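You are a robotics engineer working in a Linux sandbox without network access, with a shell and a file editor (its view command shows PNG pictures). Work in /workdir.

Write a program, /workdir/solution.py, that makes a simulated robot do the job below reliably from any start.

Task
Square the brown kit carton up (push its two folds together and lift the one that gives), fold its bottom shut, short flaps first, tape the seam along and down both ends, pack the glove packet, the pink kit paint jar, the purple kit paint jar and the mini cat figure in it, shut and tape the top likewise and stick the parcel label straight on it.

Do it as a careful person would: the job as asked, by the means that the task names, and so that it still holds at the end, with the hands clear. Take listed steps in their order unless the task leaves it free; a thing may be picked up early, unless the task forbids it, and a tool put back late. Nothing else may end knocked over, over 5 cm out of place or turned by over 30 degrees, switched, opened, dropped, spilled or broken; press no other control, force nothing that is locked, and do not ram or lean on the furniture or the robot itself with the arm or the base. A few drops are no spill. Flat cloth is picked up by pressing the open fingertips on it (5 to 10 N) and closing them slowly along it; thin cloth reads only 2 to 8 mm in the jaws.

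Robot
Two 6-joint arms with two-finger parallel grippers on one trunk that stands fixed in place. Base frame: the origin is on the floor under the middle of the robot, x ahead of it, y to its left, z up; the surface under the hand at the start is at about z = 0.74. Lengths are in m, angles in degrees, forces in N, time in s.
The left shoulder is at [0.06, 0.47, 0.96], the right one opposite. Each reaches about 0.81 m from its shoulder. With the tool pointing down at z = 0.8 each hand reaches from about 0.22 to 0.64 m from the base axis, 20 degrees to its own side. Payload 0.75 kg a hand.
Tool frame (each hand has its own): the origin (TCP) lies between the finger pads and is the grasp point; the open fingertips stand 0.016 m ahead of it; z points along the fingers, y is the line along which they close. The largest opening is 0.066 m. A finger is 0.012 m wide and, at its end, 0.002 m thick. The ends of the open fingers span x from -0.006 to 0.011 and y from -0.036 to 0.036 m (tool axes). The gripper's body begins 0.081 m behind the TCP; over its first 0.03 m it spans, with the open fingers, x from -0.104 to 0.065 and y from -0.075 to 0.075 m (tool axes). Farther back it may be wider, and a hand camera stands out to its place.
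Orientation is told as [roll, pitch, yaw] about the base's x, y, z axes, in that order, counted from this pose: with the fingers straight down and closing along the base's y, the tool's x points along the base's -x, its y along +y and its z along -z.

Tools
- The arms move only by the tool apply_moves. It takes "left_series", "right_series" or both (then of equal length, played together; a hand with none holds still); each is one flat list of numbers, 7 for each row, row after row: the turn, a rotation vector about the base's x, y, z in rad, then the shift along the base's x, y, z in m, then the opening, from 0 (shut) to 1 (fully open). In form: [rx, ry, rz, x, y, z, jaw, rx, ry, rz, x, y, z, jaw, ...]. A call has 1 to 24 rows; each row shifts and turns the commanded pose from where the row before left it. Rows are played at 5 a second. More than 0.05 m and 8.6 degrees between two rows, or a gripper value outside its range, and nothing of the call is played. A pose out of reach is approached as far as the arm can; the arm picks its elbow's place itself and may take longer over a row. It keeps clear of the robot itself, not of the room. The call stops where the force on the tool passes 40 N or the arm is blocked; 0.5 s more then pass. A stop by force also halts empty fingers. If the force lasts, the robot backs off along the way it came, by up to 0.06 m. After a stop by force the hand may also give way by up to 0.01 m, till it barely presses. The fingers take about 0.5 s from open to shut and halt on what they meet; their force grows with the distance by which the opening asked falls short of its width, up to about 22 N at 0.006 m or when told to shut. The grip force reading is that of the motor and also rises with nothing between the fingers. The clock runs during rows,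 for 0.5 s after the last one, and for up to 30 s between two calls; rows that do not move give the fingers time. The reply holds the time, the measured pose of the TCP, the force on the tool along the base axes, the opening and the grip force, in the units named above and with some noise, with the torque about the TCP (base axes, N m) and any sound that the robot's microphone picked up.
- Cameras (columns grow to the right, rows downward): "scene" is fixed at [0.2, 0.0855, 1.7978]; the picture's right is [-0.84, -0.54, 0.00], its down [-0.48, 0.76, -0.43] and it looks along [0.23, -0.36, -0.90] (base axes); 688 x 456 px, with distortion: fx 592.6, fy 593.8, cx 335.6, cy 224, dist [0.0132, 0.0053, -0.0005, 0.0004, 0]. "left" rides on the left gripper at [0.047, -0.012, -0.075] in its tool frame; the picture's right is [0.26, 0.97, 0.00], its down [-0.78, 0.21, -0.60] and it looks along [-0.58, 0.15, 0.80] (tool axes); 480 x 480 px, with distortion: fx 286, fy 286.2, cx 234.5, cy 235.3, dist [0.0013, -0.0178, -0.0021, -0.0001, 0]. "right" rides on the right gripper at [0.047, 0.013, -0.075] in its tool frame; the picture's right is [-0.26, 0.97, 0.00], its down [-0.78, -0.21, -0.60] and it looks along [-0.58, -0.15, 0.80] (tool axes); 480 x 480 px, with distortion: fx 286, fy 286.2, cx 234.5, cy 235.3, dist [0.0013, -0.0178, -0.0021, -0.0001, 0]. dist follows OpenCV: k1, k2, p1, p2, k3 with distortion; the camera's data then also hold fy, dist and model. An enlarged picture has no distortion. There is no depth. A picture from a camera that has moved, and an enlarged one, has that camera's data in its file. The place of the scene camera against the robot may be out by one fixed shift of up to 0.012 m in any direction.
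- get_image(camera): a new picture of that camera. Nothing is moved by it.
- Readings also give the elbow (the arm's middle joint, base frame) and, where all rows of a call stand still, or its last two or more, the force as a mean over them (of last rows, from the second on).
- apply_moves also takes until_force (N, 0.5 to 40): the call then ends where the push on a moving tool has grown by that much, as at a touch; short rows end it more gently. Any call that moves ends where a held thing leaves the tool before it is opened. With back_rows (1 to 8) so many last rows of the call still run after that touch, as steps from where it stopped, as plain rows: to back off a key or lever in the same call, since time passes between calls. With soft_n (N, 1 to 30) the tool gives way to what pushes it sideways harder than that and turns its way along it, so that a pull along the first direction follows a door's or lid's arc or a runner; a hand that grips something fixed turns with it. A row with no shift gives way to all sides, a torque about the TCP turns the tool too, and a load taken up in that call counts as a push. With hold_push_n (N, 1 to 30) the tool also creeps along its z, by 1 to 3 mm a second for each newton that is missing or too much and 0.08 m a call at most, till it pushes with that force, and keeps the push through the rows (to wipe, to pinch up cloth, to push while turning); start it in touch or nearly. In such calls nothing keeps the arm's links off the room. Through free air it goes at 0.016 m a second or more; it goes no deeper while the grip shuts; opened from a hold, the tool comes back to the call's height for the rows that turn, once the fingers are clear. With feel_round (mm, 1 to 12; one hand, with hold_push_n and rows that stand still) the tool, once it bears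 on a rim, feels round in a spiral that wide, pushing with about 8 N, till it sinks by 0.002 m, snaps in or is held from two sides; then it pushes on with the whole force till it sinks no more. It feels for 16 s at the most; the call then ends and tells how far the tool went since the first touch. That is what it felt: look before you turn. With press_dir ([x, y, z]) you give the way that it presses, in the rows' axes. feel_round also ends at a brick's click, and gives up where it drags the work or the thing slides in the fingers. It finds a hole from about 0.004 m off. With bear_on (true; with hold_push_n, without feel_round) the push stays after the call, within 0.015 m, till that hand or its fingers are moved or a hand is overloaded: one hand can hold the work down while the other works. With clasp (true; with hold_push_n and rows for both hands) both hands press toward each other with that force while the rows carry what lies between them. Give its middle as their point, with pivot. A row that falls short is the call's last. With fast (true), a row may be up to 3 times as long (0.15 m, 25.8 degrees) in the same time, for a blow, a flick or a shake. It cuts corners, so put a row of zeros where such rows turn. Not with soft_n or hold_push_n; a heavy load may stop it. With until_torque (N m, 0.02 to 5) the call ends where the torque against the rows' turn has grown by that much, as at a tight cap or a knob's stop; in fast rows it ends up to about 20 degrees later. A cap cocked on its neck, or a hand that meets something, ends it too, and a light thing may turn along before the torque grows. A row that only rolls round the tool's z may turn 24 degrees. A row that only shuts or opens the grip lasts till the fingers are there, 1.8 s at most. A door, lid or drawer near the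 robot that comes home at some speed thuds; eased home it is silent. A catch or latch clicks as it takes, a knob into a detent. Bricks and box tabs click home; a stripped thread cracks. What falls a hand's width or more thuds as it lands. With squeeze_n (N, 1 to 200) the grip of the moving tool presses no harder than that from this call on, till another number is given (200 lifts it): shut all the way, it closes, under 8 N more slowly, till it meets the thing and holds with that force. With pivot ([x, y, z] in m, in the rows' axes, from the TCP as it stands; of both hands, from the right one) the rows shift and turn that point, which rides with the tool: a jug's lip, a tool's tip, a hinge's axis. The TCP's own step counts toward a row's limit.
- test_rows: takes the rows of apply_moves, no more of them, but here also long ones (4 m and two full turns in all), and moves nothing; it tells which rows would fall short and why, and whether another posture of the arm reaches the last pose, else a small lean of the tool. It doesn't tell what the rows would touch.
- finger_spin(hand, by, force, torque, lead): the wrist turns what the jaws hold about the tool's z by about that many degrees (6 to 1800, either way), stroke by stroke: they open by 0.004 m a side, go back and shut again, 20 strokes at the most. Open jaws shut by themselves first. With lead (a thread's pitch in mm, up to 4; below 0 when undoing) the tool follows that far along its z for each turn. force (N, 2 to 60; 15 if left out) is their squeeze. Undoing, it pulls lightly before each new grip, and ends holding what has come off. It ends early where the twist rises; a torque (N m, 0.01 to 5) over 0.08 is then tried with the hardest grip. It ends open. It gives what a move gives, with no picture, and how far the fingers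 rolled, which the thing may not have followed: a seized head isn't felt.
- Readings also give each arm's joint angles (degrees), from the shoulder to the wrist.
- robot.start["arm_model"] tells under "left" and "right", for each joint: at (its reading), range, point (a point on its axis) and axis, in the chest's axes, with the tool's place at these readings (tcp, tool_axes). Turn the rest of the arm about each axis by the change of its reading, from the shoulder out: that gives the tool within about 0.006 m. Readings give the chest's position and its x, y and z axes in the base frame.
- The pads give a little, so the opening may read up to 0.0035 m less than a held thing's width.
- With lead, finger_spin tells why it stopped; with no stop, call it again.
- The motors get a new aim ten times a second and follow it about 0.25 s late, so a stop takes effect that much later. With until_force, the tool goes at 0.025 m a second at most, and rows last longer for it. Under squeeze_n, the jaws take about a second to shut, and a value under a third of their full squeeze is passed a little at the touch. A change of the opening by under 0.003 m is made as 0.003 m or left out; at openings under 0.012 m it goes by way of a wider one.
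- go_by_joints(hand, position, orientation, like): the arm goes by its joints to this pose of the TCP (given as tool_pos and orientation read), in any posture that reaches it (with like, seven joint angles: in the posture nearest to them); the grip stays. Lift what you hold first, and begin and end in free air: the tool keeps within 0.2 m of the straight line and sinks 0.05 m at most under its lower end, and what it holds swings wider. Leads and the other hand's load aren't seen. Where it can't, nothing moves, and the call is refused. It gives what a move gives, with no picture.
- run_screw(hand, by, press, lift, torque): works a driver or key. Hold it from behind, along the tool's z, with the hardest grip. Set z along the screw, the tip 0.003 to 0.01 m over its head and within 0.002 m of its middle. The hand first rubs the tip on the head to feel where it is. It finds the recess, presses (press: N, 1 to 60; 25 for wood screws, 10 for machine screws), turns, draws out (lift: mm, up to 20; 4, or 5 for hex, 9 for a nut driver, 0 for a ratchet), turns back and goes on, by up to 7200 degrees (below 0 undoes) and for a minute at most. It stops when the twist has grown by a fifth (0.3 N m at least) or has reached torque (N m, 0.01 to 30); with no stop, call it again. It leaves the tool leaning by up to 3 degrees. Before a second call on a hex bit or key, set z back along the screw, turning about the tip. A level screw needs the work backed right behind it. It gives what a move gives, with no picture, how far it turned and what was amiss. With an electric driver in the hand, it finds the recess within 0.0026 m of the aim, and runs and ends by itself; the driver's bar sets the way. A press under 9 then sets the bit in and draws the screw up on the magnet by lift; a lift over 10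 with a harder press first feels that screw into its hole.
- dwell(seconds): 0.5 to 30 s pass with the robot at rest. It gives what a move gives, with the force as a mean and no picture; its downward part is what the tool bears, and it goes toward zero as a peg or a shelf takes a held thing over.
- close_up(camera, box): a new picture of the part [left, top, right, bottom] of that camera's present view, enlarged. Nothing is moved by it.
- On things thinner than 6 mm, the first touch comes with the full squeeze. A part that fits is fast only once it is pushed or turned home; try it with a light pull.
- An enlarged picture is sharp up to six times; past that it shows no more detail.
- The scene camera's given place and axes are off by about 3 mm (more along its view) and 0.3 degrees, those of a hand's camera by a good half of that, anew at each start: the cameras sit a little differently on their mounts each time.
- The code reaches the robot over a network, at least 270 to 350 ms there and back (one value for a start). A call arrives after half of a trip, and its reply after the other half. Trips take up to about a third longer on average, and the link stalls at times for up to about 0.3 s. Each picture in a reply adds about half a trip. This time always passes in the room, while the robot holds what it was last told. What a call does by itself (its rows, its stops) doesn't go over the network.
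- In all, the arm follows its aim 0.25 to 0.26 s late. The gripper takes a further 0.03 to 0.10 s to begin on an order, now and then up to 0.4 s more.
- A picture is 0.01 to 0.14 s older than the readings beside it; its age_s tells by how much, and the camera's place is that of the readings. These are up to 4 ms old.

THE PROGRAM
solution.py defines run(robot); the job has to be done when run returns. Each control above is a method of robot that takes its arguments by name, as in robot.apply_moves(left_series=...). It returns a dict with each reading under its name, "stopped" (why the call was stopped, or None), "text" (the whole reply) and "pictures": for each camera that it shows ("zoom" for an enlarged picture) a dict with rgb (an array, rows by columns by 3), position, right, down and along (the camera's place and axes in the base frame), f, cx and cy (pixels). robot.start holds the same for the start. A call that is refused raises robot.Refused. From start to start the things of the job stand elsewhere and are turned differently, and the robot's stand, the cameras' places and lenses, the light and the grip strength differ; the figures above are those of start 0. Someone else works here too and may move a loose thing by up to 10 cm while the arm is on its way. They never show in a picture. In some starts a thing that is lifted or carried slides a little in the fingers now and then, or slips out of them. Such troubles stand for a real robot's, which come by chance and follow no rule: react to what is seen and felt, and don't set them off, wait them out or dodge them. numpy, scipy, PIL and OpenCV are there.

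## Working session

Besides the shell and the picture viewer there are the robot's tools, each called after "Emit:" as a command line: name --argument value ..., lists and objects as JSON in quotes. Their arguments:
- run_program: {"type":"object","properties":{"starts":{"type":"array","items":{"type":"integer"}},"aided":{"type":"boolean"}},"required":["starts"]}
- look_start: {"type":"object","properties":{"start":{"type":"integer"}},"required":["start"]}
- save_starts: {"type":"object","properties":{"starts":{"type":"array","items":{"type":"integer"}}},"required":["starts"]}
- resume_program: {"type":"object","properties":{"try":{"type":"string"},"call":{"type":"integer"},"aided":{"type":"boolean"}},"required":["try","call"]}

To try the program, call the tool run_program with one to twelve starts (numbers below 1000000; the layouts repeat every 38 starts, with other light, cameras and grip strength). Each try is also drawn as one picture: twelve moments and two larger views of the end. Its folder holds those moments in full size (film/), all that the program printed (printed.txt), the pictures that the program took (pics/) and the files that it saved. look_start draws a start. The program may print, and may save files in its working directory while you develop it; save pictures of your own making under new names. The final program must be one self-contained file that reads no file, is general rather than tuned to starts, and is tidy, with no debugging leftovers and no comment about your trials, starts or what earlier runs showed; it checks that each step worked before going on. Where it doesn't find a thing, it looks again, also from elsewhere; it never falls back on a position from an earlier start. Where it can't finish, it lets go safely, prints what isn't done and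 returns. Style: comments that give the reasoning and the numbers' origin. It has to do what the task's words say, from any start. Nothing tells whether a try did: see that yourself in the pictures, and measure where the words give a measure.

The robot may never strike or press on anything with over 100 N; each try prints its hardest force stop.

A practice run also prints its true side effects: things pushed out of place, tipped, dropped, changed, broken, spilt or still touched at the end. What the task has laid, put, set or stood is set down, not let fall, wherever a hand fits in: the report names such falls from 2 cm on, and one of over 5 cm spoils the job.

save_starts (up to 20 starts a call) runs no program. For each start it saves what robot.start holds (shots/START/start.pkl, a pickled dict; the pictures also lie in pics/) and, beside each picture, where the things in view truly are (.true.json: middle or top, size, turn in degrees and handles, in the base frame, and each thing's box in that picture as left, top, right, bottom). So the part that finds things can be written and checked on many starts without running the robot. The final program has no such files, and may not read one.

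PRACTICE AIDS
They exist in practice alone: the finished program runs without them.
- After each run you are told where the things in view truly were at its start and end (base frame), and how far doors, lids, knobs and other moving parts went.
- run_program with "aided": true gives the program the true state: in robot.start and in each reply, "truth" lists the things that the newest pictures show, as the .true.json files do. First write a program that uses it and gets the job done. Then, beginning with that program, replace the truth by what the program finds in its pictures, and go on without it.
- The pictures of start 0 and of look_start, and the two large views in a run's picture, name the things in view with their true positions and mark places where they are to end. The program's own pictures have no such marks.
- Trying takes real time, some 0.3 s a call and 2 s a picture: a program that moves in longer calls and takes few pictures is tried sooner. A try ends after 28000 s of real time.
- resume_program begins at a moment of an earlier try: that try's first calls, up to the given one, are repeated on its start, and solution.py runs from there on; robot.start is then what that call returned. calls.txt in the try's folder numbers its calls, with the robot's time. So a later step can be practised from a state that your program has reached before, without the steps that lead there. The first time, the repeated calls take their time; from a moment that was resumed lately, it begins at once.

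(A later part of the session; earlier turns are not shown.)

```bash
cd /workdir && cat src/a_geom.py src/b_motion.py
```

```text
import itertools

import cv2
import numpy as np
from scipy import ndimage
from scipy.optimize import least_squares
from scipy.spatial import cKDTree
from scipy.spatial.transform import Rotation

# ---------------------------------------------------------------- geometry
# Poses are 4 x 4 matrices in the base frame; lengths are in m and angles in degrees.

X, Y, Z = np.eye(3)
TABLE = 0.74
HANDS = ('left', 'right')
DOWN = np.diag([-1.0, 1.0, -1.0])  # the tool's axes at orientation [0, 0, 0]


class Trouble(Exception):
    """A step can't go on as planned."""


def vec(*a):
    return np.array(a, float)


def norm(v):
    return float(np.linalg.norm(v))


def unit(v):
    return np.asarray(v, float) / norm(v)


def cos(a):
    return np.cos(np.radians(a))


def sin(a):
    return np.sin(np.radians(a))


def tan(a):
    return np.tan(np.radians(a))


def wrap(a, period=360):
    return (a + period / 2) % period - period / 2


def heading(v):
    return float(np.degrees(np.arctan2(v[1], v[0])))


def rot(axis, angle):
    x, y, z = unit(axis)
    k = np.array([[0, -z, y], [z, 0, -x], [-y, x, 0]])
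    return np.eye(3) + sin(angle) * k + (1 - cos(angle)) * k @ k


def spin(v):
    """The rotation of a rotation vector given in degrees."""
    return rot(v, norm(v)) if norm(v) > 1e-12 else np.eye(3)


def pose(p=(0, 0, 0), R=np.eye(3)):
    T = np.eye(4)
    T[:3, :3], T[:3, 3] = R, p
    return T


def inv(T):
    return pose(-T[:3, :3].T @ T[:3, 3], T[:3, :3].T)


def at(T, p):
    return np.asarray(p, float) @ T[:3, :3].T + T[:3, 3]


def shifted(T, d):
    return pose(T[:3, 3] + d, T[:3, :3])


def turned(T, axis, angle, about=None):
    about = T[:3, 3] if about is None else np.asarray(about, float)
    R = rot(axis, angle)
    return pose(about + R @ (T[:3, 3] - about), R @ T[:3, :3])


def tool(p, z, y):
    """The tool at p with its fingers along z, closing as nearly along y as that allows."""
    z = unit(z)
    y = unit(y - z * (z @ y))
    return pose(p, np.column_stack([np.cross(y, z), y, z]))


def fingers(tip, z, y):
    """The same for the point between the fingertips, which is 16 mm ahead of the TCP."""
    T = tool(tip, z, y)
    return shifted(T, -T[:3, :3] @ vec(0.003, 0, 0.016))


def turn_between(A, B):
    """The rotation vector, in rad about the base's axes, that takes pose A to pose B."""
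    return Rotation.from_matrix(B[:3, :3] @ A[:3, :3].T).as_rotvec()


def between(A, B, share):
    R = spin(share * np.degrees(turn_between(A, B))) @ A[:3, :3]
    return pose(A[:3, 3] + share * (B[:3, 3] - A[:3, 3]), R)


# ---------------------------------------------------------------- the arms
# Link lengths and joint ranges are those of robot.start["arm_model"]. Its third joint is
# fixed, which leaves six; the left arm is the mirror image of the right one.

SHOULDER = {'left': vec(0.06, 0.47, 0.96), 'right': vec(0.06, -0.47, 0.96)}
MIRROR = {'left': vec(-1, 1, 1, -1, 1, -1), 'right': np.ones(6)}
UPPER_ARM, FOREARM, HAND = np.hypot(0.3, 0.06), 0.3, 0.2
CRANK = np.degrees(np.arctan2(0.06, 0.3))
LOWEST = vec(-175, -104, 2, -175, -105, -175)
HIGHEST = vec(175, 70, 178, 175, 126, 175)


def links(side, q):
    """The tool's pose, the elbow, the wrist and the six joint axes at the joint angles q."""
    q = q * MIRROR[side]
    waist = rot(Z, q[0])
    elbow = SHOULDER[side] + waist @ rot(Y, q[1] + CRANK)[:, 2] * UPPER_ARM
    fore = waist @ rot(Y, q[1] + q[2])
    wrist = elbow + fore[:, 2] * FOREARM
    rolled = fore @ rot(Z, q[3])
    R = rolled @ rot(Y, q[4]) @ rot(Z, q[5])
    axes = np.array([Z, waist[:, 1], waist[:, 1], fore[:, 2], rolled[:, 1], R[:, 2]])
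    return pose(wrist + R[:, 2] * HAND, R), elbow, wrist, axes * MIRROR[side][:, None]


def fk(side, q):
    return links(side, q)[0]


def postures(side, T):
    """The joint angles within range that give the tool pose T: none, one or both wrists."""
    w = T[:3, 3] - HAND * T[:3, 2] - SHOULDER[side]
    c = (w @ w - UPPER_ARM ** 2 - FOREARM ** 2) / (2 * UPPER_ARM * FOREARM)
    if abs(c) > 1:
        return []
    bend = np.degrees(np.arccos(c))
    lean = heading([w[2], np.hypot(w[0], w[1])]) - heading([UPPER_ARM + FOREARM * c, FOREARM * sin(bend)])
    M = (rot(Z, heading(w)) @ rot(Y, lean + bend)).T @ T[:3, :3]
    a, b, c = heading(M[:, 2]), np.degrees(np.arccos(np.clip(M[2, 2], -1, 1))), heading([-M[2, 0], M[2, 1]])
    both = [vec(heading(w), lean - CRANK, bend + CRANK, *wrist) * MIRROR[side]
            for wrist in ((a, b, c), (wrap(a + 180), -b, wrap(c + 180)))]
    return [q for q in both if (q >= LOWEST).all() and (q <= HIGHEST).all()]


def ik(side, T, near):
    return min(postures(side, T), key=lambda q: np.abs(q - near).sum(), default=None)


# ---------------------------------------------------------------- room to move
# The hand is taken as points on a few solids, measured in the scene camera's pictures and
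# checked against the gripper's given size. Everything else is taken as boxes.


def solid(near, far, step=0.009):
    """Points on the skin between two rectangles (z, x from, x to, y from, y to) across the tool."""
    points = []
    count = int(abs(near[0] - far[0]) / step) + 2
    for k, (z, x0, x1, y0, y1) in enumerate(np.linspace(near, far, count)):
        xs, ys = (np.linspace(a, b, int(abs(b - a) / step) + 2) for a, b in ((x0, x1), (y0, y1)))
        points += [(x, y, z) for x in xs for y in ys if k in (0, count - 1) or x in (x0, x1) or y in (y0, y1)]
    return np.array(points)


FINGER = np.vstack([solid((0.016, -0.0015, 0.008, 0, 0.002), (-0.04, -0.023, 0.022, 0, 0.022)),
                    solid((-0.048, -0.023, 0.022, 0, 0.023), (-0.081, -0.022, 0.014, 0, 0.028), 0.014)])
PALM = np.vstack([solid((-0.081, -0.028, 0.01, -0.075, 0.075), (-0.106, -0.028, 0.01, -0.075, 0.075), 0.012),
                  solid((-0.083, -0.035, 0.02, -0.03, 0.03), (-0.2, -0.025, 0.025, -0.03, 0.03), 0.018),
                  solid((-0.097, -0.104, -0.075, -0.022, 0.022), (-0.135, -0.095, -0.03, -0.022, 0.022), 0.014)])
LENS = solid((-0.072, 0.043, 0.06, 0.005, 0.024), (-0.092, 0.04, 0.065, 0.005, 0.024), 0.01)
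LINK_RADIUS = 0.045


def hand_points(side, width):
    """The gripper in the tool's frame, with the fingers that far apart."""
    finger = FINGER + Y * width / 2
    return np.vstack([finger, finger * vec(1, -1, 1), PALM, LENS * vec(1, 1 if side == 'right' else -1, 1)])


def link_points(side, q):
    """Points along the middle of the upper arm and the forearm."""
    _, elbow, wrist, _ = links(side, q)
    return np.vstack([np.linspace(SHOULDER[side], elbow, 7), np.linspace(elbow, wrist, 10)])


def gap(points, boxes):
    """The least distance from the points to boxes given as (pose, size); below 0 inside one."""
    least = 0.1
    middle = points.mean(0)
    spread = np.sqrt(((points - middle) ** 2).sum(1).max())
    for T, size in boxes:
        half = np.asarray(size) / 2
        if (np.abs((middle - T[:3, 3]) @ T[:3, :3]) - half).max() - spread < least:
            d = np.abs((points - T[:3, 3]) @ T[:3, :3]) - half
            d = d[d.max(1) < max(least, 0)]
            if len(d):
                least = min(least, (np.linalg.norm(np.maximum(d, 0), axis=1) + np.minimum(d.max(1), 0)).min())
    return least


def slack(side, q):
    """How far an arm is from stretching, from its joints' ends and from a straight wrist, where
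    it would have to whirl. One degree counts as 2 mm."""
    stretch = norm(links(side, q)[2] - SHOULDER[side])
    return min(0.595 - stretch, 0.002 * min(np.minimum(q - LOWEST, HIGHEST - q).min(), q[4] - 8))


# The table, the arms' platform at its farthest, and the leaflet that leans behind the work.
FURNITURE = [(pose((0.7, 0, TABLE - 0.1)), (1.0, 3.0, 0.2)), (pose((-0.02, 0, 0.635)), (0.48, 1.3, 0.4)),
             (pose((0.78, -0.2, 0.86), rot(Y, 15)), (0.14, 0.5, 0.3))]


class Room:
    """What one arm has to keep clear of: the furniture, some boxes and the other arm."""

    def __init__(self, arm, other, boxes, width, beside=None):
        self.arm, self.boxes = arm, FURNITURE + list(boxes)
        self.points = np.vstack([hand_points(arm.side, width), arm.load])
        track = [other.aim] if beside is None else [other.joints_for(T, bent=True) for T in beside]
        points = np.vstack([hand_points(other.side, other.width), other.load])
        self.hand = cKDTree(np.vstack([at(other.true_pose(q), points) for q in track]))
        self.limb = cKDTree(np.vstack([link_points(other.side, q + other.zero) for q in track]))

    def clearance(self, q):
        points = at(self.arm.true_pose(q), self.points)
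        limb = link_points(self.arm.side, q + self.arm.zero)
        near = lambda tree, some: tree.query(some, distance_upper_bound=0.15)[0].min()
        # Both arms may be out of place, so they keep 8 mm more from each other than from things.
        arms = min(near(self.hand, points[::4]), near(self.limb, limb) - 2 * LINK_RADIUS,
                   min(near(self.limb, points[::4]), near(self.hand, limb)) - LINK_RADIUS) - 0.008
        return min(arms, gap(points, self.boxes), gap(limb[4:], self.boxes) - LINK_RADIUS)

    def route(self, start, goal):
        """Joint angles to pass on the way, found by growing a random tree from either end."""
        ends = [(q, self.clearance(q)) for q in (start, goal)]

        def free(a, b):
            count = int(np.abs(b - a).max() / 2.5) + 2
            for k in sorted(range(1, count + 1), key=lambda k: -(k & -k)):
                q = a + (b - a) * k / count
                # 25 mm in the open, less where the way begins or ends close to something.
                need = min([0.025] + [had - 0.003 + 0.001 * np.abs(q - end).max() for end, had in ends])
                if self.clearance(q) < need:
                    return False
            return True

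        if free(start, goal):
            return [goal]
        random = np.random.default_rng(0)
        trees = [[start]], [[goal]]
        for n in range(400):
            scatter = min(6 + n / 4, 35)
            via = start + (goal - start) * random.uniform(-0.1, 1.1)
            via = via + scatter * (random.normal(size=6) * vec(0.6, 0.6, 0.6, 1, 1, 1) - vec(0, 0.6, 0, 0, 0, 0))
            via = np.clip(via, np.maximum(LOWEST, vec(-175, -80, 20, -175, 12, -175)), HIGHEST - 5)
            if self.clearance(via) < 0.025:
                continue
            joined = []
            for tree in trees:
                nearest = sorted(tree[1:], key=lambda way: np.abs(way[-1] - via).sum())[:2]
                joined.append(next((way for way in tree[:1] + nearest if free(way[-1], via)), None))
            if all(way is not None for way in joined):
                return joined[0][1:] + [via] + joined[1][::-1]
            for tree, way in zip(trees, joined):
                if way is not None:
                    tree.append(way + [via])
        raise Trouble(f'the {self.arm.side} hand finds no free way')


# ---------------------------------------------------------------- moving
# A soft joint rests short of its command by its friction and sags under the arm's weight.
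# Both are added to the command beforehand. The figures, in degrees, are fits of commanded
# against read joint angles; the sag's are per metre of lever of the elbow, wrist and TCP.

FRICTION = vec(0.2, 1.03, 0.48, 0.32, 0.26, 0.27)
SAG = np.array([[0, 0, 0], [1.66, 0.88, 1.53], [0, 1.55, -0.48], [0, 0, 3.25], [0, 0, 0.9], [0, 0, 0]])
OPENING = 0.066


class Arm:
    def __init__(self, side, reading):
        self.side = side
        self.zero = np.zeros(6)  # true minus read joint angles
        self.base = np.eye(4)  # takes the shoulder from its nominal place to its true one
        self.bias = np.zeros(6)  # tracking error that friction and sag don't explain
        self.way = np.zeros(6)  # the way each joint last moved, -1 to 1
        self.jaw = 1.0
        self.load = np.zeros((0, 3))  # points on what the hand holds, in the tool's frame
        self.read(reading)
        self.restart()

    def read(self, reading):
        get = lambda name: np.array(reading[self.side + '_' + name], float)
        R = Rotation.from_euler('xyz', get('orientation'), degrees=True).as_matrix() @ DOWN
        self.read_pose = pose(get('tool_pos'), R)
        self.q = np.delete(get('joint angles'), 2)
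        self.force = get('wrist_force')
        self.width = float(get('grip_width'))

    def restart(self):
        """After a stop the robot's own aim lies where the tool is."""
        self.sent, self.aim = self.read_pose, self.q

    def true_pose(self, q):
        return self.base @ fk(self.side, q + self.zero)

    @property
    def tcp(self):
        return self.true_pose(self.q)

    @property
    def goal(self):
        return self.true_pose(self.aim)

    @property
    def lag(self):
        """How far the tool is held off its goal; the joints make about 1 N of each mm."""
        return self.tcp[:3, 3] - self.goal[:3, 3]

    def joints_for(self, T, near=None, bent=False):
        """The joint angles for T; with bent, those with the wrist bent the usual way."""
        near = self.aim if near is None else near
        found = [q - self.zero for q in postures(self.side, inv(self.base) @ T) if q[4] > 0 or not bent]
        return min(found, key=lambda q: np.abs(q - near).sum(), default=None)

    def sag(self, q):
        T, elbow, wrist, axes = links(self.side, q)
        pivots = np.array([SHOULDER[self.side]] * 2 + [elbow] + [wrist] * 3)
        levers = [-np.cross(axes, p - pivots)[:, 2] for p in (elbow, wrist, T[:3, 3])]
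        return (SAG * np.transpose(levers)).sum(1)

    def command(self, q):
        """The pose to ask for so that the joints go on from their last aim to q."""
        self.way = np.clip(self.way + (q - self.aim) / 0.15, -1, 1)
        self.aim = q
        return fk(self.side, q + FRICTION * self.way - self.sag(q) - self.bias)


class Body:
    def __init__(self, robot):
        self.robot = robot
        self.arms = {side: Arm(side, robot.start) for side in HANDS}
        self.left, self.right = self.arms['left'], self.arms['right']

    def call(self, name, **arguments):
        reply = getattr(self.robot, name)(**arguments)
        if 'left_tool_pos' in reply:
            for arm in self.arms.values():
                arm.read(reply)
        return reply

    def play(self, tracks, jaws=None, rest=0, **options):
        """Plays lists of joint angles, one row each, and tells whether they ran to their end."""
        for side, jaw in (jaws or {}).items():
            self.arms[side].jaw = float(np.clip(jaw / OPENING, 0, 1))
        arms = [self.arms[side] for side in HANDS if side in tracks or side in (jaws or {})]
        count = max([len(track) for track in tracks.values()] + [1])
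        rows = []
        for i in range(count):
            poses = [arm.command(tracks[arm.side][i]) if arm.side in tracks else arm.sent for arm in arms]
            steps = [np.r_[turn_between(arm.sent, T), T[:3, 3] - arm.sent[:3, 3]] for arm, T in zip(arms, poses)]
            parts = int(max(max(norm(s[:3]) / 0.148, norm(s[3:]) / 0.049) for s in steps)) + 1
            rows += [[s / parts for s in steps]] * parts
            for arm, T in zip(arms, poses):
                arm.sent = T
        rows += [[np.zeros(6)] * len(arms)] * rest
        for first in range(0, len(rows), 24):
            series = {arm.side + '_series': [float(a) for row in rows[first:first + 24] for a in (*row[k], arm.jaw)]
                      for k, arm in enumerate(arms)}
            if self.call('apply_moves', **series, **options)['stopped']:
                for arm in arms:
                    arm.restart()
                return False
        return True

    def move(self, paths, speed=0.15, turn=35, **options):
        """Moves the tools in step along straight lines through the poses of their paths."""
        paths = {side: [path] if isinstance(path, np.ndarray) else path for side, path in paths.items()}
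        last = {side: self.arms[side].goal for side in paths}
        tracks = {side: [self.arms[side].aim] for side in paths}
        for poses in zip(*paths.values()):
            ends = dict(zip(paths, poses))
            seconds = max(max(norm(T[:3, 3] - last[side][:3, 3]) / speed,
                              np.degrees(norm(turn_between(last[side], T))) / turn) for side, T in ends.items())
            count = max(1, int(np.ceil(5 * seconds - 0.01)))
            for side, T in ends.items():
                for i in range(count):
                    q = self.arms[side].joints_for(between(last[side], T, (i + 1) / count), tracks[side][-1])
                    if q is None or np.abs(q - tracks[side][-1]).max() > 60:
                        raise Trouble(f'the {side} hand cannot reach {np.round(T[:3, 3], 2)}')
                    tracks[side].append(q)
            last = ends
        return self.play({side: track[1:] for side, track in tracks.items()}, **options)

    def swing(self, side, stations, **options):
        """Moves by straight lines in joint space, which pass through stretched wrists smoothly."""
        track = [self.arms[side].aim]
        for q in stations:
            way = [fk(side, p) for p in np.linspace(track[-1], q, 9)]
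            length = max(norm(B[:3, 3] - A[:3, 3]) / 0.042 for A, B in zip(way, way[1:]))
            turn = max(norm(turn_between(A, B)) / 0.135 for A, B in zip(way, way[1:]))
            count = int(max(8 * length, 8 * turn, np.abs(q - track[-1]).max() / 10)) + 1
            track += list(np.linspace(track[-1], q, count + 1)[1:])
        return self.play({side: track[1:]}, **options)

    def room(self, side, boxes, width=None, beside=None):
        arm, other = (self.left, self.right) if side == 'left' else (self.right, self.left)
        return Room(arm, other, boxes, arm.width if width is None else width, beside)

    def travel(self, side, T, boxes, width=None):
        """Takes a hand through free air to T, round these boxes, and sets its opening on the way."""
        arm = self.arms[side]
        goal = arm.joints_for(T, bent=True)
        if goal is None:
            raise Trouble(f'the {side} hand cannot reach {np.round(T[:3, 3], 2)}')
        stations = self.room(side, boxes, max(arm.width, width or 0)).route(arm.aim, goal)
        return self.swing(side, stations, jaws=None if width is None else {side: width})

    def choose(self, side, paths, boxes, width=None, beside=None, enough=0.03):
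        """The index of the path, a list of poses, that leaves the arm the most room and reach."""
        arm, room = self.arms[side], self.room(side, boxes, width, beside)
        ranked = []
        for index, path in enumerate(paths):
            track = [arm.joints_for(T, bent=True) for T in path]
            if all(q is not None for q in track) and np.abs(np.diff(track, axis=0)).max(initial=0) < 90:
                reach = min(slack(side, q + arm.zero) for q in track)
                ranked.append((reach, 0.1 * min(reach, 0.06) - 2e-5 * np.abs(track[0] - arm.aim).sum(), index, track))
        best, choice = -1, None
        for reach, bonus, index, track in sorted(ranked, key=lambda r: -min(r[0], enough) - r[1]):
            score = least = min(reach, enough)
            for q in track[::-1]:
                if score + bonus <= best:
                    break
                score = min(score, room.clearance(q))
            if score + bonus > best and least > 0:
                best, choice = score + bonus, index
                self.found = score, reach, track[0]
        if choice is None:
            raise Trouble(f'the {side} hand cannot reach {np.round(paths[0][0][:3, 3], 2)}')
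        return choice

    def jump(self, side, T):
        """Goes by the robot's own planner, which also makes its aim known exactly."""
        arm = self.arms[side]
        q = arm.joints_for(T)
        arm.sent = arm.command(q)
        angles = Rotation.from_matrix(arm.sent[:3, :3] @ DOWN).as_euler('xyz', degrees=True)
        self.call('go_by_joints', hand=side, position=arm.sent[:3, 3].tolist(), orientation=angles.tolist(),
                  like=np.insert(q, 2, 0).tolist())

    def settle(self, *sides, within=0.002, tries=3):
        """Takes out what is left of the tracking error. The tools have to be free of contact."""
        for _ in range(tries):
            arms = [self.arms[side] for side in sides]
            arms = [arm for arm in arms if norm(arm.lag) > within or norm(turn_between(arm.tcp, arm.goal)) > 0.02]
            if not arms:
                return
            for arm in arms:
                error = arm.q - arm.aim
                off = np.abs(error) > 0.12
                arm.bias = arm.bias + np.where(off, np.clip(error, -3, 3), 0) * np.where(error * arm.way < 0, 1, 0.7)
                arm.way = np.where(off, -np.sign(error), arm.way)
            self.play({arm.side: [arm.aim] for arm in arms})

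    def trace(self, paths, most=0.012, speed=0.05, after=None):
        """Follows paths under a light load: each step adds what the tool fell short by in the
        one before, up to a limit, so that the force stays small where something is in the way."""
        extra = {side: np.zeros(3) for side in paths}
        for poses in zip(*paths.values()):
            if not self.move({side: shifted(T, extra[side]) for side, T in zip(paths, poses)}, speed=speed):
                return False
            for side, T in zip(paths, poses):
                extra[side] = extra[side] + 0.8 * (T[:3, 3] - self.arms[side].tcp[:3, 3])
                extra[side] *= min(1, most / max(norm(extra[side]), 1e-9))
            if after:
                after()
        return True

    def grip(self, side, width, **options):
        return self.play({}, jaws={side: width}, **options)
```

```bash
cd /workdir && cat src/c_vision.py src/d_carton.py src/g_fold.py src/x_dev.py
```

```text
# ---------------------------------------------------------------- cameras


def nudge(p, about=np.zeros(3)):
    """A small correction: a shift p[:3] in mm and a turn p[3:] in degrees about a point."""
    R = spin(p[3:])
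    return pose(p[:3] / 1000 + about - R @ about, R)


def camera_pose(picture):
    axes = np.column_stack([picture[name] for name in ('right', 'down', 'along')])
    return pose(picture['position'], Rotation.from_matrix(axes).as_matrix())


class View:
    """A picture freed of distortion, with the camera's pose as the robot gave it."""

    def __init__(self, picture):
        f = picture['f']
        self.K = np.array([[f, 0, picture['cx']], [0, picture.get('fy', f), picture['cy']], [0, 0, 1]])
        rgb = np.asarray(picture['rgb'], np.float32)
        if picture.get('dist') is not None:
            rgb = cv2.undistort(rgb, self.K, np.array(picture['dist'], float))
        self.rgb = rgb
        self.given = self.T = camera_pose(picture)
        self.side = None  # the hand that carries the camera
        self.free = np.ones(rgb.shape[:2], np.float32)  # 0 where the robot hides the room

    def pixels(self, points, T=None):
        local = at(inv(self.T if T is None else T), points)
        return (local[..., :2] / np.maximum(local[..., 2:], 0.005)) * np.diag(self.K)[:2] + self.K[:2, 2]

    def rays(self, pixels):
        xy = (np.asarray(pixels, float) - self.K[:2, 2]) / np.diag(self.K)[:2]
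        return np.concatenate([xy, np.ones(xy.shape[:-1] + (1,))], -1) @ self.T[:3, :3].T

    def on_level(self, pixels, z):
        rays = self.rays(pixels)
        return self.T[:3, 3] + rays * ((z - self.T[2, 3]) / rays[..., 2:])

    def hide(self, points, margin=6):
        """Marks the convex hull of these points as hidden."""
        hull = cv2.convexHull(np.clip(self.pixels(points), -3000, 3000).astype(np.int32))
        cv2.fillConvexPoly(self.free, hull, 0)
        cv2.polylines(self.free, [hull], True, 0, 2 * margin)


def sample(image, pixels):
    """The image's values at pixels given as a table; 0 beyond its border."""
    pixels = np.asarray(pixels, np.float32)
    return cv2.remap(image, pixels[..., 0], pixels[..., 1], cv2.INTER_LINEAR)


def finger_points(width):
    """The corners of each finger in the tool's frame: a thin triangle, 12 mm wide at its end."""
    return [np.array([[x, sign * (width / 2 + y), z] for z, xs, ys in ((0.016, (-0.006, 0.008), (0, 0.003)),
                                                                       (-0.06, (-0.024, 0.024), (0, 0.022)))
                      for x in xs for y in ys]) for sign in (-1, 1)]


def edge_points(edges, step=0.008):
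    """Points along edges (from, to), each with a second point that gives the edge's direction."""
    rows = []
    for a, b in edges:
        a, b = np.asarray(a, float), np.asarray(b, float)
        count = max(2, int(norm(b - a) / step))
        rows += [(p, p + 0.002 * unit(b - a)) for p in a + np.outer((np.arange(count) + 0.5) / count, b - a)]
    return np.array(rows)


def find_steps(view, image, points, reach, least):
    """Looks across each edge, within reach pixels, for where the image falls most steeply.

    Seen from the camera, an edge runs with its bright side on the left. Gives which points had
    such a step, the pixels where it lies and the edges' normals in the picture."""
    here, ahead = view.pixels(points[:, 0]), view.pixels(points[:, 1])
    along = (ahead - here) / np.maximum(np.linalg.norm(ahead - here, axis=1, keepdims=True), 1e-9)
    normal = np.column_stack([-along[:, 1], along[:, 0]])
    offsets = np.arange(-reach - 2, reach + 2.1, 0.5)
    line = here[:, None] + offsets[None, :, None] * normal[:, None]
    profile = np.mean([sample(image, line + k * along[:, None]) for k in (-1.5, 0, 1.5)], 0)
    profile = ndimage.gaussian_filter1d(profile, 1.5, axis=1)
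    free = ndimage.minimum_filter1d(sample(view.free, line), 9, axis=1)[:, 3:-3] > 0.99
    fall = np.where(free, profile[:, :-6] - profile[:, 6:], 0)
    best = np.argmax(fall[:, 1:-1] * (1 - 0.3 * (offsets[4:-4] / reach) ** 2), axis=1) + 1
    a, b, c = (fall[np.arange(len(best)), best + k] for k in (-1, 0, 1))
    found = (b > least) & (b >= a) & (b >= c) & (a > 0) & (c > 0) & free[:, free.shape[1] // 2]
    offset = offsets[3:-3][best] + 0.25 * (a - c) / np.minimum(a - 2 * b + c, -1e-9)
    return found, here + offset[:, None] * normal, normal


# ---------------------------------------------------------------- the carton
# Sizes between the creases, which lie on the inner faces of the board.

LENGTH, WIDTH, HEIGHT, FLAP, BOARD = 0.22, 0.15, 0.102, 0.076, 0.0035
SIDES = {'near': (X, LENGTH, WIDTH), 'far': (-X, LENGTH, WIDTH), 'left': (-Y, WIDTH, LENGTH), 'right': (Y, WIDTH, LENGTH)}


class Box:
    """The carton as it stands. Its frame lies in the middle between the creases of the long
    upper flaps; x runs along the seam, from the far end to the near one, and z is up."""

    def __init__(self, frame):
        self.frame = frame
        self.flaps = dict.fromkeys(SIDES, 0.0)  # 0 is upright, 90 is shut

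    def hinge(self, name, angle):
        """A flap's frame: x along its crease, y out of its outer face, z to its free edge."""
        out, span, _ = SIDES[name]
        along = np.cross(out, Z)
        # The short flaps are creased one board lower, so that the long ones lie on them.
        middle = out * span / 2 - Z * (BOARD if span == LENGTH else 0)
        return self.frame @ pose(middle, rot(along, angle) @ np.column_stack([along, out, Z]))

    def on_flap(self, name, angle, radius, along=0.0, off=0.0):
        return at(self.hinge(name, angle), (along, BOARD + off, radius))

    def parts(self, without=()):
        """The walls and flaps as boxes, for the check of room."""
        boxes = []
        for name, (_, _, breadth) in SIDES.items():
            boxes.append((self.hinge(name, 0) @ pose((0, BOARD / 2, -0.09)), (breadth, BOARD, 0.18)))
            if name not in without:
                middle = pose((0, BOARD / 2, FLAP / 2))
                boxes.append((self.hinge(name, self.flaps[name]) @ middle, (breadth - 2 * BOARD, BOARD, FLAP)))
        return boxes


# ---------------------------------------------------------------- folding
# A crease springs back by up to 58 degrees. A short flap therefore stays shut only if it has
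# been pressed far into the carton; the long ones can't be, and are held until they are taped.


class Folder(Body):
    box = None

    def obstacles(self):
        return []

    def around(self, without=()):
        return self.obstacles() + self.box.parts(without)

    def best(self, side, make, options, boxes, width=0.0, beside=None):
        """The option for which make gives the path with the most room."""
        options = list(options)
        return options[self.choose(side, [make(*option) for option in options], boxes, width, beside)]

    def pinch(self, side, later=np.eye(4)):
        """Takes the left long flap from above, leaning toward the hand's own end of the carton."""
        hinge, own = self.box.hinge('left', self.box.flaps['left']), 1 if side == 'right' else -1

        def path(lean, sign):
            T = hinge @ fingers((0, BOARD / 2, 0.042), -Z - own * tan(lean) * X, sign * Y)
            return [shifted(T, 0.055 * hinge[:3, 2]), T, later @ T]

        above, T, _ = path(*self.best(side, path, itertools.product((25, 32, 40, 46), (1, -1)), self.around(['left']), 0.045))
        self.travel(side, above, self.around(), 0.045)
        self.settle(side)
        self.move({side: T}, speed=0.08)
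        self.grip(side, 0, rest=2, squeeze_n=200)

    def let_go(self, side):
        self.grip(side, 0.04, rest=1)
        self.move({side: shifted(self.arms[side].goal, 0.06 * Z)})

    def fold_short(self, side, name, along):
        """A fingertip doesn't slide on the board, so it follows the arc of one point of the flap."""
        out = SIDES[name][0]

        def poses(aside, lean, turn, angles=(157, 120, 90, 45, 0), off=0.0):
            # The finger leans outward to clear the upright flap's edge, and ends upright inside.
            return [fingers(self.box.on_flap(name, angle, 0.046, along, off),
                            -self.box.frame[:3, :3] @ (Z + out * tan(np.interp(angle, (45, 157), (lean, -8))) + Y * tan(aside)),
                            self.box.frame[:3, :3] @ rot(Z, turn) @ X) for angle in angles]

        options = itertools.product((-10, 0, 10, 20, 30), (15, 25), range(0, 360, 45))
        way = self.best(side, poses, options, self.around([name]))
        self.travel(side, poses(*way, [0], 0.03)[0], self.around(), 0)
        self.settle(side)
        self.trace({side: poses(*way, (0, 15, 30, 42, 54, 64, 72, 80, 88, 100, 115, 130, 142, 152, 157))}, after=self.watch)
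        self.call('dwell', seconds=8)
        self.move({side: poses(*way, (130, 110, 90, 70))}, speed=0.08)
        self.move({side: shifted(self.arms[side].goal, 0.08 * Z)})
        self.box.flaps[name] = 88

    def fold_long(self):
        """Both hands push against each other, so the carton stays where it is."""
        frame, paths, first = self.box.frame[:3, :3], {}, {}
        for side in HANDS:
            out = SIDES[side][0]

            def poses(lean, aside, turn, angles=(90, 45, 0), off=0.0):
                return [fingers(self.box.on_flap(side, angle, 0.055, 0, off),
                                -frame @ (Z + out * tan(lean) + X * tan(aside)), frame @ rot(Z, turn) @ X)
                        for angle in angles]

            options = itertools.product((25, 35), (15, 30, 40) if side == 'left' else (-15, 0), range(0, 360, 45))
            way = self.best(side, poses, options, self.around(HANDS), beside=paths.get('left'))
            paths[side], first[side] = poses(*way, (0, 15, 30, 45, 60, 72, 82, 90)), poses(*way, [0], 0.04)[0]
        for side in HANDS:
            self.travel(side, first[side], self.around(), 0)
        self.settle(*HANDS)
        self.trace(paths, after=self.watch)
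        self.call('dwell', seconds=8)
        self.move({side: paths[side][-2:1:-1] + [shifted(paths[side][2], 0.04 * Z)] for side in HANDS}, speed=0.08)
        self.box.flaps.update(left=50, right=50)


import pickle,warnings,base64
warnings.simplefilter('ignore')
V=vec
def r3(v,n=3): return np.round(np.asarray(v,float),n).tolist() if n else np.round(v).astype(int).tolist()
def log(*a):
    with open('log.txt','a') as f: print(*a,file=f)
def rpy(p,o): return pose(p,Rotation.from_euler('xyz',o,degrees=True).as_matrix()@DOWN)
class Bot(Folder):
    def __init__(s,robot,state=None):
        Body.__init__(s,robot); s.n=0; s.truth={}; s.mem={}; s.shots=[]
        if state:
            for h in HANDS:
                s.arms[h].__dict__.update(state['arms'][h])
                if s.arms[h].base.shape!=(4,4): s.arms[h].base=np.eye(4)
                s.arms[h].__dict__.setdefault('load',np.zeros((0,3)))
            s.n,s.truth,s.mem=state['n'],state['truth'],state['mem']
        else: s.mem['cam']={k:v for k,v in robot.start['pictures']['scene'].items() if k!='rgb'}
        s.note(robot.start)
    def watch(s):
        log(s.n,'L',r3(s.left.lag*1e3,0),'R',r3(s.right.lag*1e3,0),' '.join(f"{''.join(w[0] for w in k.split()[:2])}={t['now']:.0f}" for k,t in sorted(s.truth.items()) if 'now' in t and t['n']==s.n and (s.mem.get('end','bottom') in k or k=='left wall')))
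    def best(s,*a,**k):
        o=Folder.best(s,*a,**k); log('best',a[0],o,r3(s.found[:2]),r3(s.found[2],0)); return o
    def usecal(s):
        for h in HANDS: s.arms[h].__dict__.update(CAL[h])
    def note(s,r):
        seen=set()
        for t in r.get('truth',[]):
            k=t['name'].replace('brown kit carton ','')
            while k in seen: k+='2'
            seen.add(k); s.truth[k]=dict(t,n=s.n)
    def ck(s,name):
        pickle.dump(dict(arms={h:s.arms[h].__dict__ for h in HANDS},n=s.n,truth=s.truth,mem=s.mem),open(f'ck_{name}.pkl','wb')); log('CK',name,s.n)
    def call(s,name,**k):
        r=Body.call(s,name,**k); s.n+=1; s.note(r); s.last=r
        extra=[l for l in r['text'].split('\n') if l and not l.startswith(('left_','right_','chest','t:','taken')) and 'joints allow' not in l and 'of its own' not in l and 'so far' not in l and l!=r['stopped']]
        if extra or r['stopped']: log(s.n,name,'!!',r['stopped'],extra)
        for c,p in (r.get('pictures') or {}).items():
            pickle.dump(dict(pic=p,cam=k.get('camera'),q={h:s.arms[h].q for h in HANDS},w={h:s.arms[h].width for h in HANDS},read={h:s.arms[h].read_pose for h in HANDS},truth=r.get('truth'),tag=getattr(s,'tag','')),open(f'shot_{s.n:03d}.pkl','wb'))
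        return r
    def say(s,tag,hands=HANDS):
        for h in hands:
            a=s.arms[h]; log(s.n,tag,h[0],r3(a.tcp[:3,3]),'lag',r3(a.lag*1e3,0),r3(np.degrees(turn_between(a.goal,a.tcp)),0),'F',r3(a.force,0),'w',a.width,'q',r3(a.q,0))
    def angles(s,tag=''):
        log(s.n,tag,' '.join(f"{''.join(w[0] for w in k.split()[:2]) if 'flap' in k else k.split()[0]}={t['now']:.1f}" for k,t in sorted(s.truth.items()) if 'now' in t and t['n']==s.n),[(t['centre'],t['yaw'],t['tilt']) for k,t in s.truth.items() if k=='brown kit carton' and t['n']==s.n])
    def pic(s,cam): return s.call('get_image',camera=cam)['pictures'][cam]
    def zoom(s,cam,box): return s.call('close_up',camera=cam,box=[int(b) for b in box])['pictures']['zoom']
    def look(s,P,r=0.2):
        c=s.mem['cam']; d=np.array(P)-c['position']; z=d@c['along']; u=c['cx']+c['f']*(d@c['right'])/z; v=c['cy']+c['f']*(d@c['down'])/z; k=c['f']*r/z
        return s.zoom('scene',[max(0,u-k*1.3),max(0,v-k),min(687,u+k*1.3),min(455,v+k)])
    def go(s,h,T,jaw=None,**k): return s.move({h:T},jaws=None if jaw is None else {h:jaw},**k)
    def by(s,h,d,**k): return s.go(h,shifted(s.arms[h].goal,d),**k)
    def jgo(s,jaws=None,**T):
        q={h:s.arms[h].joints_for(t) if t.shape==(4,4) else t for h,t in T.items()}
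        for h in q: assert q[h] is not None,(h,T[h])
        for h in q: s.swing(h,[q[h]],jaws=jaws)
    def pick(s,h,make,opts,boxes,w=0,tag='',**k):
        opts=list(opts); o=opts[s.choose(h,[make(o) for o in opts],boxes,w,**k)]; log('choose',tag,o,r3(s.found[:2]),r3(s.found[2],0)); return o
    def touch(s,h,step=0.004,n=10,d=-Z):
        a=s.arms[h]; l0=a.lag@d
        for i in range(n):
            s.by(h,d*step)
            if l0-a.lag@d>0.0065: break
        s.say('touch',[h]); s.by(h,-d*(l0-a.lag@d-0.003))
def view_pose(h,c,target,up):
    sg=1 if h=='right' else -1
    al=unit([-0.58,-0.15*sg,0.80]); ri=unit([-0.26*sg,0.97,0]); ri=unit(ri-al*(al@ri)); dn=np.cross(al,ri)
    a=unit(np.array(target,float)-c); d=unit(np.array(up,float)-a*(a@np.array(up,float))); r=np.cross(d,a)
    R=np.column_stack([r,d,a])@np.column_stack([ri,dn,al]).T
    return pose(np.array(c)-R@V(0.047,0.013*sg,-0.075),R)
def gun_frame(c,yaw):
    R=rot(Z,yaw); return pose(V(c[0],c[1],0.769)+R@V(0.0365,0.009,0),R)
ROLLER=V(0.105,-0.060,0)
def gun_at(roller,s,phi):
    s=unit(s); h=s*cos(phi)+Z*sin(phi); w=np.cross(Z,s)
    R=np.column_stack([-h,np.cross(w,-h),w]); return pose(np.array(roller)-R@ROLLER,R)
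def true_box(b):
    """x: left wall->right wall, y: toward the front wall, z: bottom->top; origin: middle of the body"""
    N={'brown kit carton':('centre',(0,0.07675,0))}
    for w,p in (('front',(0,0.075)),('back',(0,-0.075)),('left',(-0.11,0)),('right',(0.11,0))):
        h=0.051 if w in ('front','back') else 0.047
        N[w+' top flap']=('pivot',(*p,h)); N[w+' bottom flap']=('pivot',(*p,-h))
        if w!='front': N[w+' wall']=('centre',(p[0]*1.016,p[1]*1.023,0))
    A,B=zip(*[(v[1],b.truth[k][v[0]]) for k,v in N.items() if k in b.truth and b.truth[k]['n']==b.n]); A,B=np.array(A),np.array(B)
    R=Rotation.align_vectors(B-B.mean(0),A-A.mean(0))[0].as_matrix()
    return pose(B.mean(0)-R@A.mean(0),R)
def hand(tip,z,y,c=(0.003,0,0.016)):
    T=tool(tip,z,y); return shifted(T,-T[:3,:3]@V(*c))
def sbox(b,tag=''):
    B=true_box(b); log(b.n,tag,'box',r3(B[:3,3]),'x',r3(B[:3,0],2),'z',r3(B[:3,2],2)); return B
def flap_tip(b,name,th,r=0.06,along=0,out=0.0):
    """point on the outer face of a flap that stands up, at angle th"""
    t=b.truth[name]; a=unit(V(*t['axis'])*V(1,1,0)); inward=np.cross(a,Z)
    return V(*t['pivot'])+a*along+r*(Z*cos(th)+inward*sin(th))+(0.0035+out)*(Z*sin(th)-inward*cos(th))
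GRIP=tool(V(-0.085,-0.0245,-0.008),X*sin(31)-Z*cos(31),Y)
def take_gun(b):
    t=b.truth['red tape gun']; G=gun_frame(t['centre'],t['yaw'])@GRIP
    b.jgo(right=shifted(G,0.13*Z),jaws=dict(right=0.05)); b.go('right',shifted(G,0.06*Z)); b.settle('right'); b.go('right',G,speed=0.06); b.grip('right',0,rest=3,squeeze_n=200); b.say('gun',['right']); b.by('right',0.15*Z)
def gun_err(b,tag=''):
    t=b.truth['red tape gun']; P=b.right.tcp@inv(GRIP)
    log(b.n,tag,'gun err(gun frame)',r3(1e3*(at(inv(P),V(*t['centre']))+V(0.0365,0.009,0)),0),'handle',r3(1e3*at(inv(P),V(*t['handles'][0])),0),t['n']==b.n,'lag',r3(b.right.lag*1e3,0),r3(np.degrees(turn_between(b.right.goal,b.right.tcp)),0),'w',b.right.width)
def lean(tip,h,a,yh,K=np.eye(4),c=(0.003,0,0.016)):
    R=K[:3,:3]; z=-(Z*cos(a)+rot(Z,h)@X*sin(a)); return hand(tip,R@z,R@rot(Z,yh)@X,c)
DRY=False
def true_rim(b,name='front bottom flap',side='left'):
    if DRY: return pose(V(0.41,-0.16,0.917),rot(Z,155))
    t=b.truth[name]; a=unit(V(*t['axis'])*V(1,1,0)); inward=np.cross(a,Z); y=inward if side=='left' else -inward
    if t['n']!=b.n: log('stale',name,t['n'],b.n)
    return pose(V(*t['pivot'])+0.075*inward,np.column_stack([np.cross(y,Z),y,Z]))
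P=itertools.product
def rim2(b,dry,end='bottom'):
    if DRY: return dry
    g={w:b.truth[f'{w} {end} flap'] for w in ('front','back','left','right') if b.truth.get(f'{w} {end} flap',{}).get('n')==b.n}
    def inward(w): return np.cross(unit(V(*g[w]['axis'])*V(1,1,0)),Z)
    c=[(V(*g[u]['pivot'])+V(*g[w]['pivot']))/2+Z*dz for u,w,dz in (('front','back',0),('left','right',0.004)) if u in g and w in g]
    if not c: c=[V(*g[w]['pivot'])+inward(w)*(0.075 if w in ('front','back') else 0.11)+Z*(0 if w in ('front','back') else 0.004) for w in g]
    L=[w for w in ('front','back') if w in g]
    x=np.cross(inward(L[0]),Z) if L else inward(list(g)[0])
    if x[1]-x[0]<0: x=-x
    K=pose(np.mean(c,0),rot(Z,heading(x))); log('rim',r3(K[:3,3]),round(heading(x)),list(g)); return K
def Wf(b):
    def W(tag): log(tag,'L',r3(b.left.lag*1e3,0),'R',r3(b.right.lag*1e3,0)); b.angles()
    return W
def flapF(b,name):
    t=b.truth[name]; a=unit(V(*t['axis'])); p=V(*t['pivot']); z=V(*t['centre'])-p; z=rot(a,2.6)@unit(z-a*(a@z))
    return pose(p,np.column_stack([a,np.cross(z,a),z]))
def rel(b,h,name):
    if not DRY: log('   tip on',name,r3(at(inv(flapF(b,name))@b.arms[h].tcp,V(0.003,0,0.016))*1e3,0),'F',r3(b.arms[h].force,0))
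def gun_points():
    a=np.linspace(0,360,28,endpoint=False); ring=np.column_stack([cos(a),sin(a),0*a])
    P_=[ring*0.054+Z*w for w in (-0.029,0,0.029)]+[ROLLER+ring[::3]*0.012+Z*w for w in (-0.029,0,0.029)]
    P_+=[np.linspace((-0.06,v,w),(-0.187,v,w),10) for v in (-0.035,-0.012) for w in (-0.015,0.015)]
    P_+=[np.linspace((0.04,-0.01,w),(0.094,-0.033,w),5) for w in (-0.029,0.029)]
    return np.vstack(P_)
```

```bash
cd /workdir && cat exp/e28.py exp/e29.py; cat dev/mk.py dev/dry.py dev/last.sh; cat runs/057_start35/log.txt | tail -40
```

```text
def run(robot):
    b=Bot(robot,STATE); C=V(0.39,-0.1,0.9); W=Wf(b)
    K=pose(V(0.4,-0.096,0.917),rot(Z,153)); R=K[:3,:3]
    b.box=Box(K); b.box.flaps.update(near=90,far=95,left=53,right=53)
    t=b.truth['red tape gun']; G=gun_frame(t['centre'],t['yaw'])@GRIP
    b.travel('right',shifted(G,0.07*Z),b.around(),0.05); b.settle('right'); b.go('right',G,speed=0.06); b.grip('right',0,rest=3,squeeze_n=200); b.by('right',0.15*Z); gun_err(b,'lifted')
    b.right.load=at(inv(GRIP),gun_points())
    def L(th,lean,sg,dz=0):
        p=(b.box.on_flap('left',th,0.058,-0.06)+b.box.on_flap('right',th,0.058,0.06))/2
        return fingers(p+dz*Z,-R@(Z+X*tan(lean)),sg*R@Y)
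    gapw=lambda th: norm(b.box.on_flap('left',th,0.058)-b.box.on_flap('right',th,0.058))-0.002
    o=b.best('left',lambda *o:[L(53,*o,0.03),L(90,*o)],P((20,30,40),(1,-1)),b.around(HANDS),0.05)
    b.travel('left',L(53,*o,0.03),b.around(),0.064); b.settle('left')
    for th in (53,65,78,90):
        b.go('left',L(th,*o),jaw=gapw(th),speed=0.05); b.watch()
    b.go('left',L(90,*o,-0.015),speed=0.05); b.watch(); b.box.flaps.update(left=90,right=90); b.look(C,0.25); b.ck('held')
    def GP(x,z,al): return gun_at(at(K,(x,0,z)),R@X,al)@GRIP
    xw=0.11+BOARD+0.012; zt=BOARD+0.012
    b.travel('right',GP(-xw-0.03,-0.055,112),b.around()); b.settle('right'); gun_err(b,'start'); b.ck('start')
    E=at(K,(-0.11,0,0))
    b.go('right',GP(-xw+0.008,-0.055,112),speed=0.03); gun_err(b,'wall'); b.watch(); b.look(E,0.12)
    b.go('right',GP(-xw+0.008,-0.005,112),speed=0.04); gun_err(b,'up'); b.watch(); b.look(E,0.12)
    b.go('right',[GP(-xw+0.010,0.003,110),GP(-xw+0.016,zt-0.008,105),GP(-0.06,zt-0.008,95)],speed=0.04); gun_err(b,'top'); b.watch(); b.look(E,0.12); b.ck('top')
def run(robot):
    b=Bot(robot,STATE); C=V(0.39,-0.1,0.9); W=Wf(b)
    K=pose(V(0.4,-0.098,0.917),rot(Z,153)); R=K[:3,:3]
    def GP(x,z,al): return gun_at(at(K,(x,0,z)),R@X,al)@GRIP
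    xw=0.11+BOARD+0.012; zt=BOARD+0.012
    E=at(K,(-0.09,0,0))
    def S(tag): gun_err(b,tag); log('roller',r3(1e3*at(inv(K)@b.right.tcp@inv(GRIP),ROLLER),0))
    b.pic('left'); S('0')
    b.go('right',GP(-0.1,zt+0.012,95),speed=0.04); S('over'); b.pic('left')
    b.go('right',GP(-0.07,zt-0.002,95),speed=0.04); S('top'); b.pic('left')
    b.go('right',GP(-0.02,zt-0.002,100),speed=0.04); S('top'); b.pic('left'); b.look(E,0.15)
    b.go('right',GP(-0.0,zt+0.06,100),speed=0.04); S('up'); b.pic('left'); b.look(E,0.15)
    log({k:v for k,v in b.truth.items() if 'tape' in k})
"""mk.py exp/file.py [run_dir ckname]: builds solution.py from src/[a-w]*.py + the dev helpers + an experiment"""
import sys,pickle,base64,glob
src=''.join(open(f).read() for f in sorted(glob.glob('src/[a-w]_*.py')))+open('src/x_dev.py').read()+'\nSTATE=None\n'
if len(sys.argv)>2:
    d=glob.glob(f'runs/{sys.argv[2]}*')[0]
    st=pickle.load(open(f'{d}/ck_{sys.argv[3]}.pkl','rb'))
    src+=f'STATE=pickle.loads(base64.b64decode({base64.b64encode(pickle.dumps(st))!r}))\n'
    print('resume',d,'call',st['n'])
import os
src+='CAL=pickle.loads(base64.b64decode(%r))\n'%base64.b64encode(open('dev/cal35.pkl','rb').read())
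open('solution.py','w').write(src+open(sys.argv[1]).read())
"""dry.py start: runs solution.py against a kinematic stand-in (no physics) to catch code errors and unreachable poses"""
import sys,os,pickle,json,numpy as np
from scipy.spatial.transform import Rotation as Rot
s=int(sys.argv[1]); st=pickle.load(open(f'/workdir/shots/{s}/start.pkl','rb'))
T={}
for c in ('scene','left','right'):
    for t in json.load(open(f'/workdir/shots/{s}/pics/000_{c}.true.json'))['things']: T[t['name']+str(t.get('centre'))]=t
st['truth']=list(T.values())
K=G={}; exec(compile(open('/workdir/solution.py').read(),'solution.py','exec'),G)
if G.get('STATE'): st['truth']=[dict(t,name=k) for k,t in G['STATE']['truth'].items()]
G['DRY']=True
K['FRICTION'][:]=0; K['SAG'][:]=0
class Robot:
    class Refused(Exception): pass
    def __init__(s):
        s.start=st; s.rd=dict(st); s.n=0; s.bad=0; s.rows=0
        s.cmd={h:K['rpy'](s.rd[h+'_tool_pos'],s.rd[h+'_orientation']) for h in ('left','right')}
        if G.get('STATE'):
            for h,a in G['STATE']['arms'].items(): s.rd[h+'_joint angles']=np.insert(a['q'],2,0); s.put(h,a['sent'])
    def put(s,h,T):
        q0=np.delete(s.rd[h+'_joint angles'],2); q=K['ik'](h,T,q0); s.cmd[h]=T
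        if q is None or np.abs(q-q0).max()>25 or abs(q[4])<10:
            s.bad+=1
            if s.bad<12: print('call',s.n,h,'BAD',K['r3'](T[:3,3]),'from',K['r3'](q0,0),'to',None if q is None else K['r3'](q,0))
        if q is not None: s.rd[h+'_joint angles']=list(np.insert(q,2,0))
        s.rd[h+'_tool_pos']=list(T[:3,3]); s.rd[h+'_orientation']=Rot.from_matrix(T[:3,:3]@K['DOWN'].T).as_euler('xyz',degrees=True)
    def reply(s): s.n+=1; return dict(s.rd,text='',stopped=None,pictures=dict(st['pictures'],zoom=st['pictures']['scene']),truth=st['truth'])
    def apply_moves(s,left_series=None,right_series=None,**k):
        s.rows+=len(left_series or right_series)//7
        for h,r in (('left',left_series),('right',right_series)):
            for row in np.reshape(r or [],(-1,7)):
                assert np.linalg.norm(row[:3])<=np.radians(8.6) and np.linalg.norm(row[3:6])<=0.05
                s.put(h,K['pose'](s.cmd[h][:3,3]+row[3:6],Rot.from_rotvec(row[:3]).as_matrix()@s.cmd[h][:3,:3])); s.rd[h+'_grip_width']=row[6]*0.066
        return dict(s.reply(),pictures={})
    def go_by_joints(s,hand,position,orientation,like=None):
        if like: s.rd[hand+'_joint angles']=like
        s.put(hand,K['rpy'](position,orientation)); return dict(s.reply(),pictures={})
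    def __getattr__(s,n): return lambda **k:s.reply()
os.makedirs('/tmp/dry',exist_ok=True); os.chdir('/tmp/dry'); open('log.txt','w').close()
r=Robot(); G['run'](r); print('dry ok',r.n,'calls',r.rows,'rows',r.bad,'bad')
#!/bin/bash
# last.sh cols width [from] : log + montage of the newest run's own pictures
d=$(ls -d runs/* | sort | tail -1); echo $d; cat $d/log.txt | cut -c1-260 | tail -${LINES_:-60}
f=$(ls $d/pics/*.png | grep -v /000_ | tail -n ${3:-12}); [ -n "$f" ] && python3 dev/mont.py v/a.png $1 $2 $f
275 0 gun err(gun frame) [-2, 13, 2] handle [-127, -32, 4] True lag [13, -11, -6] [-2, -2, 0] w 0.0239
roller [-84, 3, 0]
276 over gun err(gun frame) [3, 8, 3] handle [-126, -26, 5] True lag [2, 0, 1] [1, 1, 0] w 0.0217
roller [-99, -1, 29]
278 apply_moves !! None ['heard: rip']
278 top gun err(gun frame) [2, 7, 3] handle [-127, -26, 2] True lag [1, 0, 6] [1, 1, -1] w 0.0216
roller [-68, -4, 20]
280 apply_moves !! None ['heard: rip']
280 top gun err(gun frame) [2, 7, 4] handle [-127, -25, 2] True lag [3, 1, 6] [1, 1, -1] w 0.0216
roller [-17, -6, 21]
283 up gun err(gun frame) [2, 7, 4] handle [-127, -24, 2] True lag [3, 1, -6] [0, 1, 0] w 0.0216
roller [1, -1, 71]
{'red tape gun': {'name': 'red tape gun', 'centre': [0.473, -0.137, 1.115], 'size': [0.307, 0.125, 0.058], 'yaw': 172.0, 'tilt': 88, 'foot_top_z': [0.954, 1.276], 'handles': [[0.469, -0.133, 1.21]], 'n': 285}}
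```

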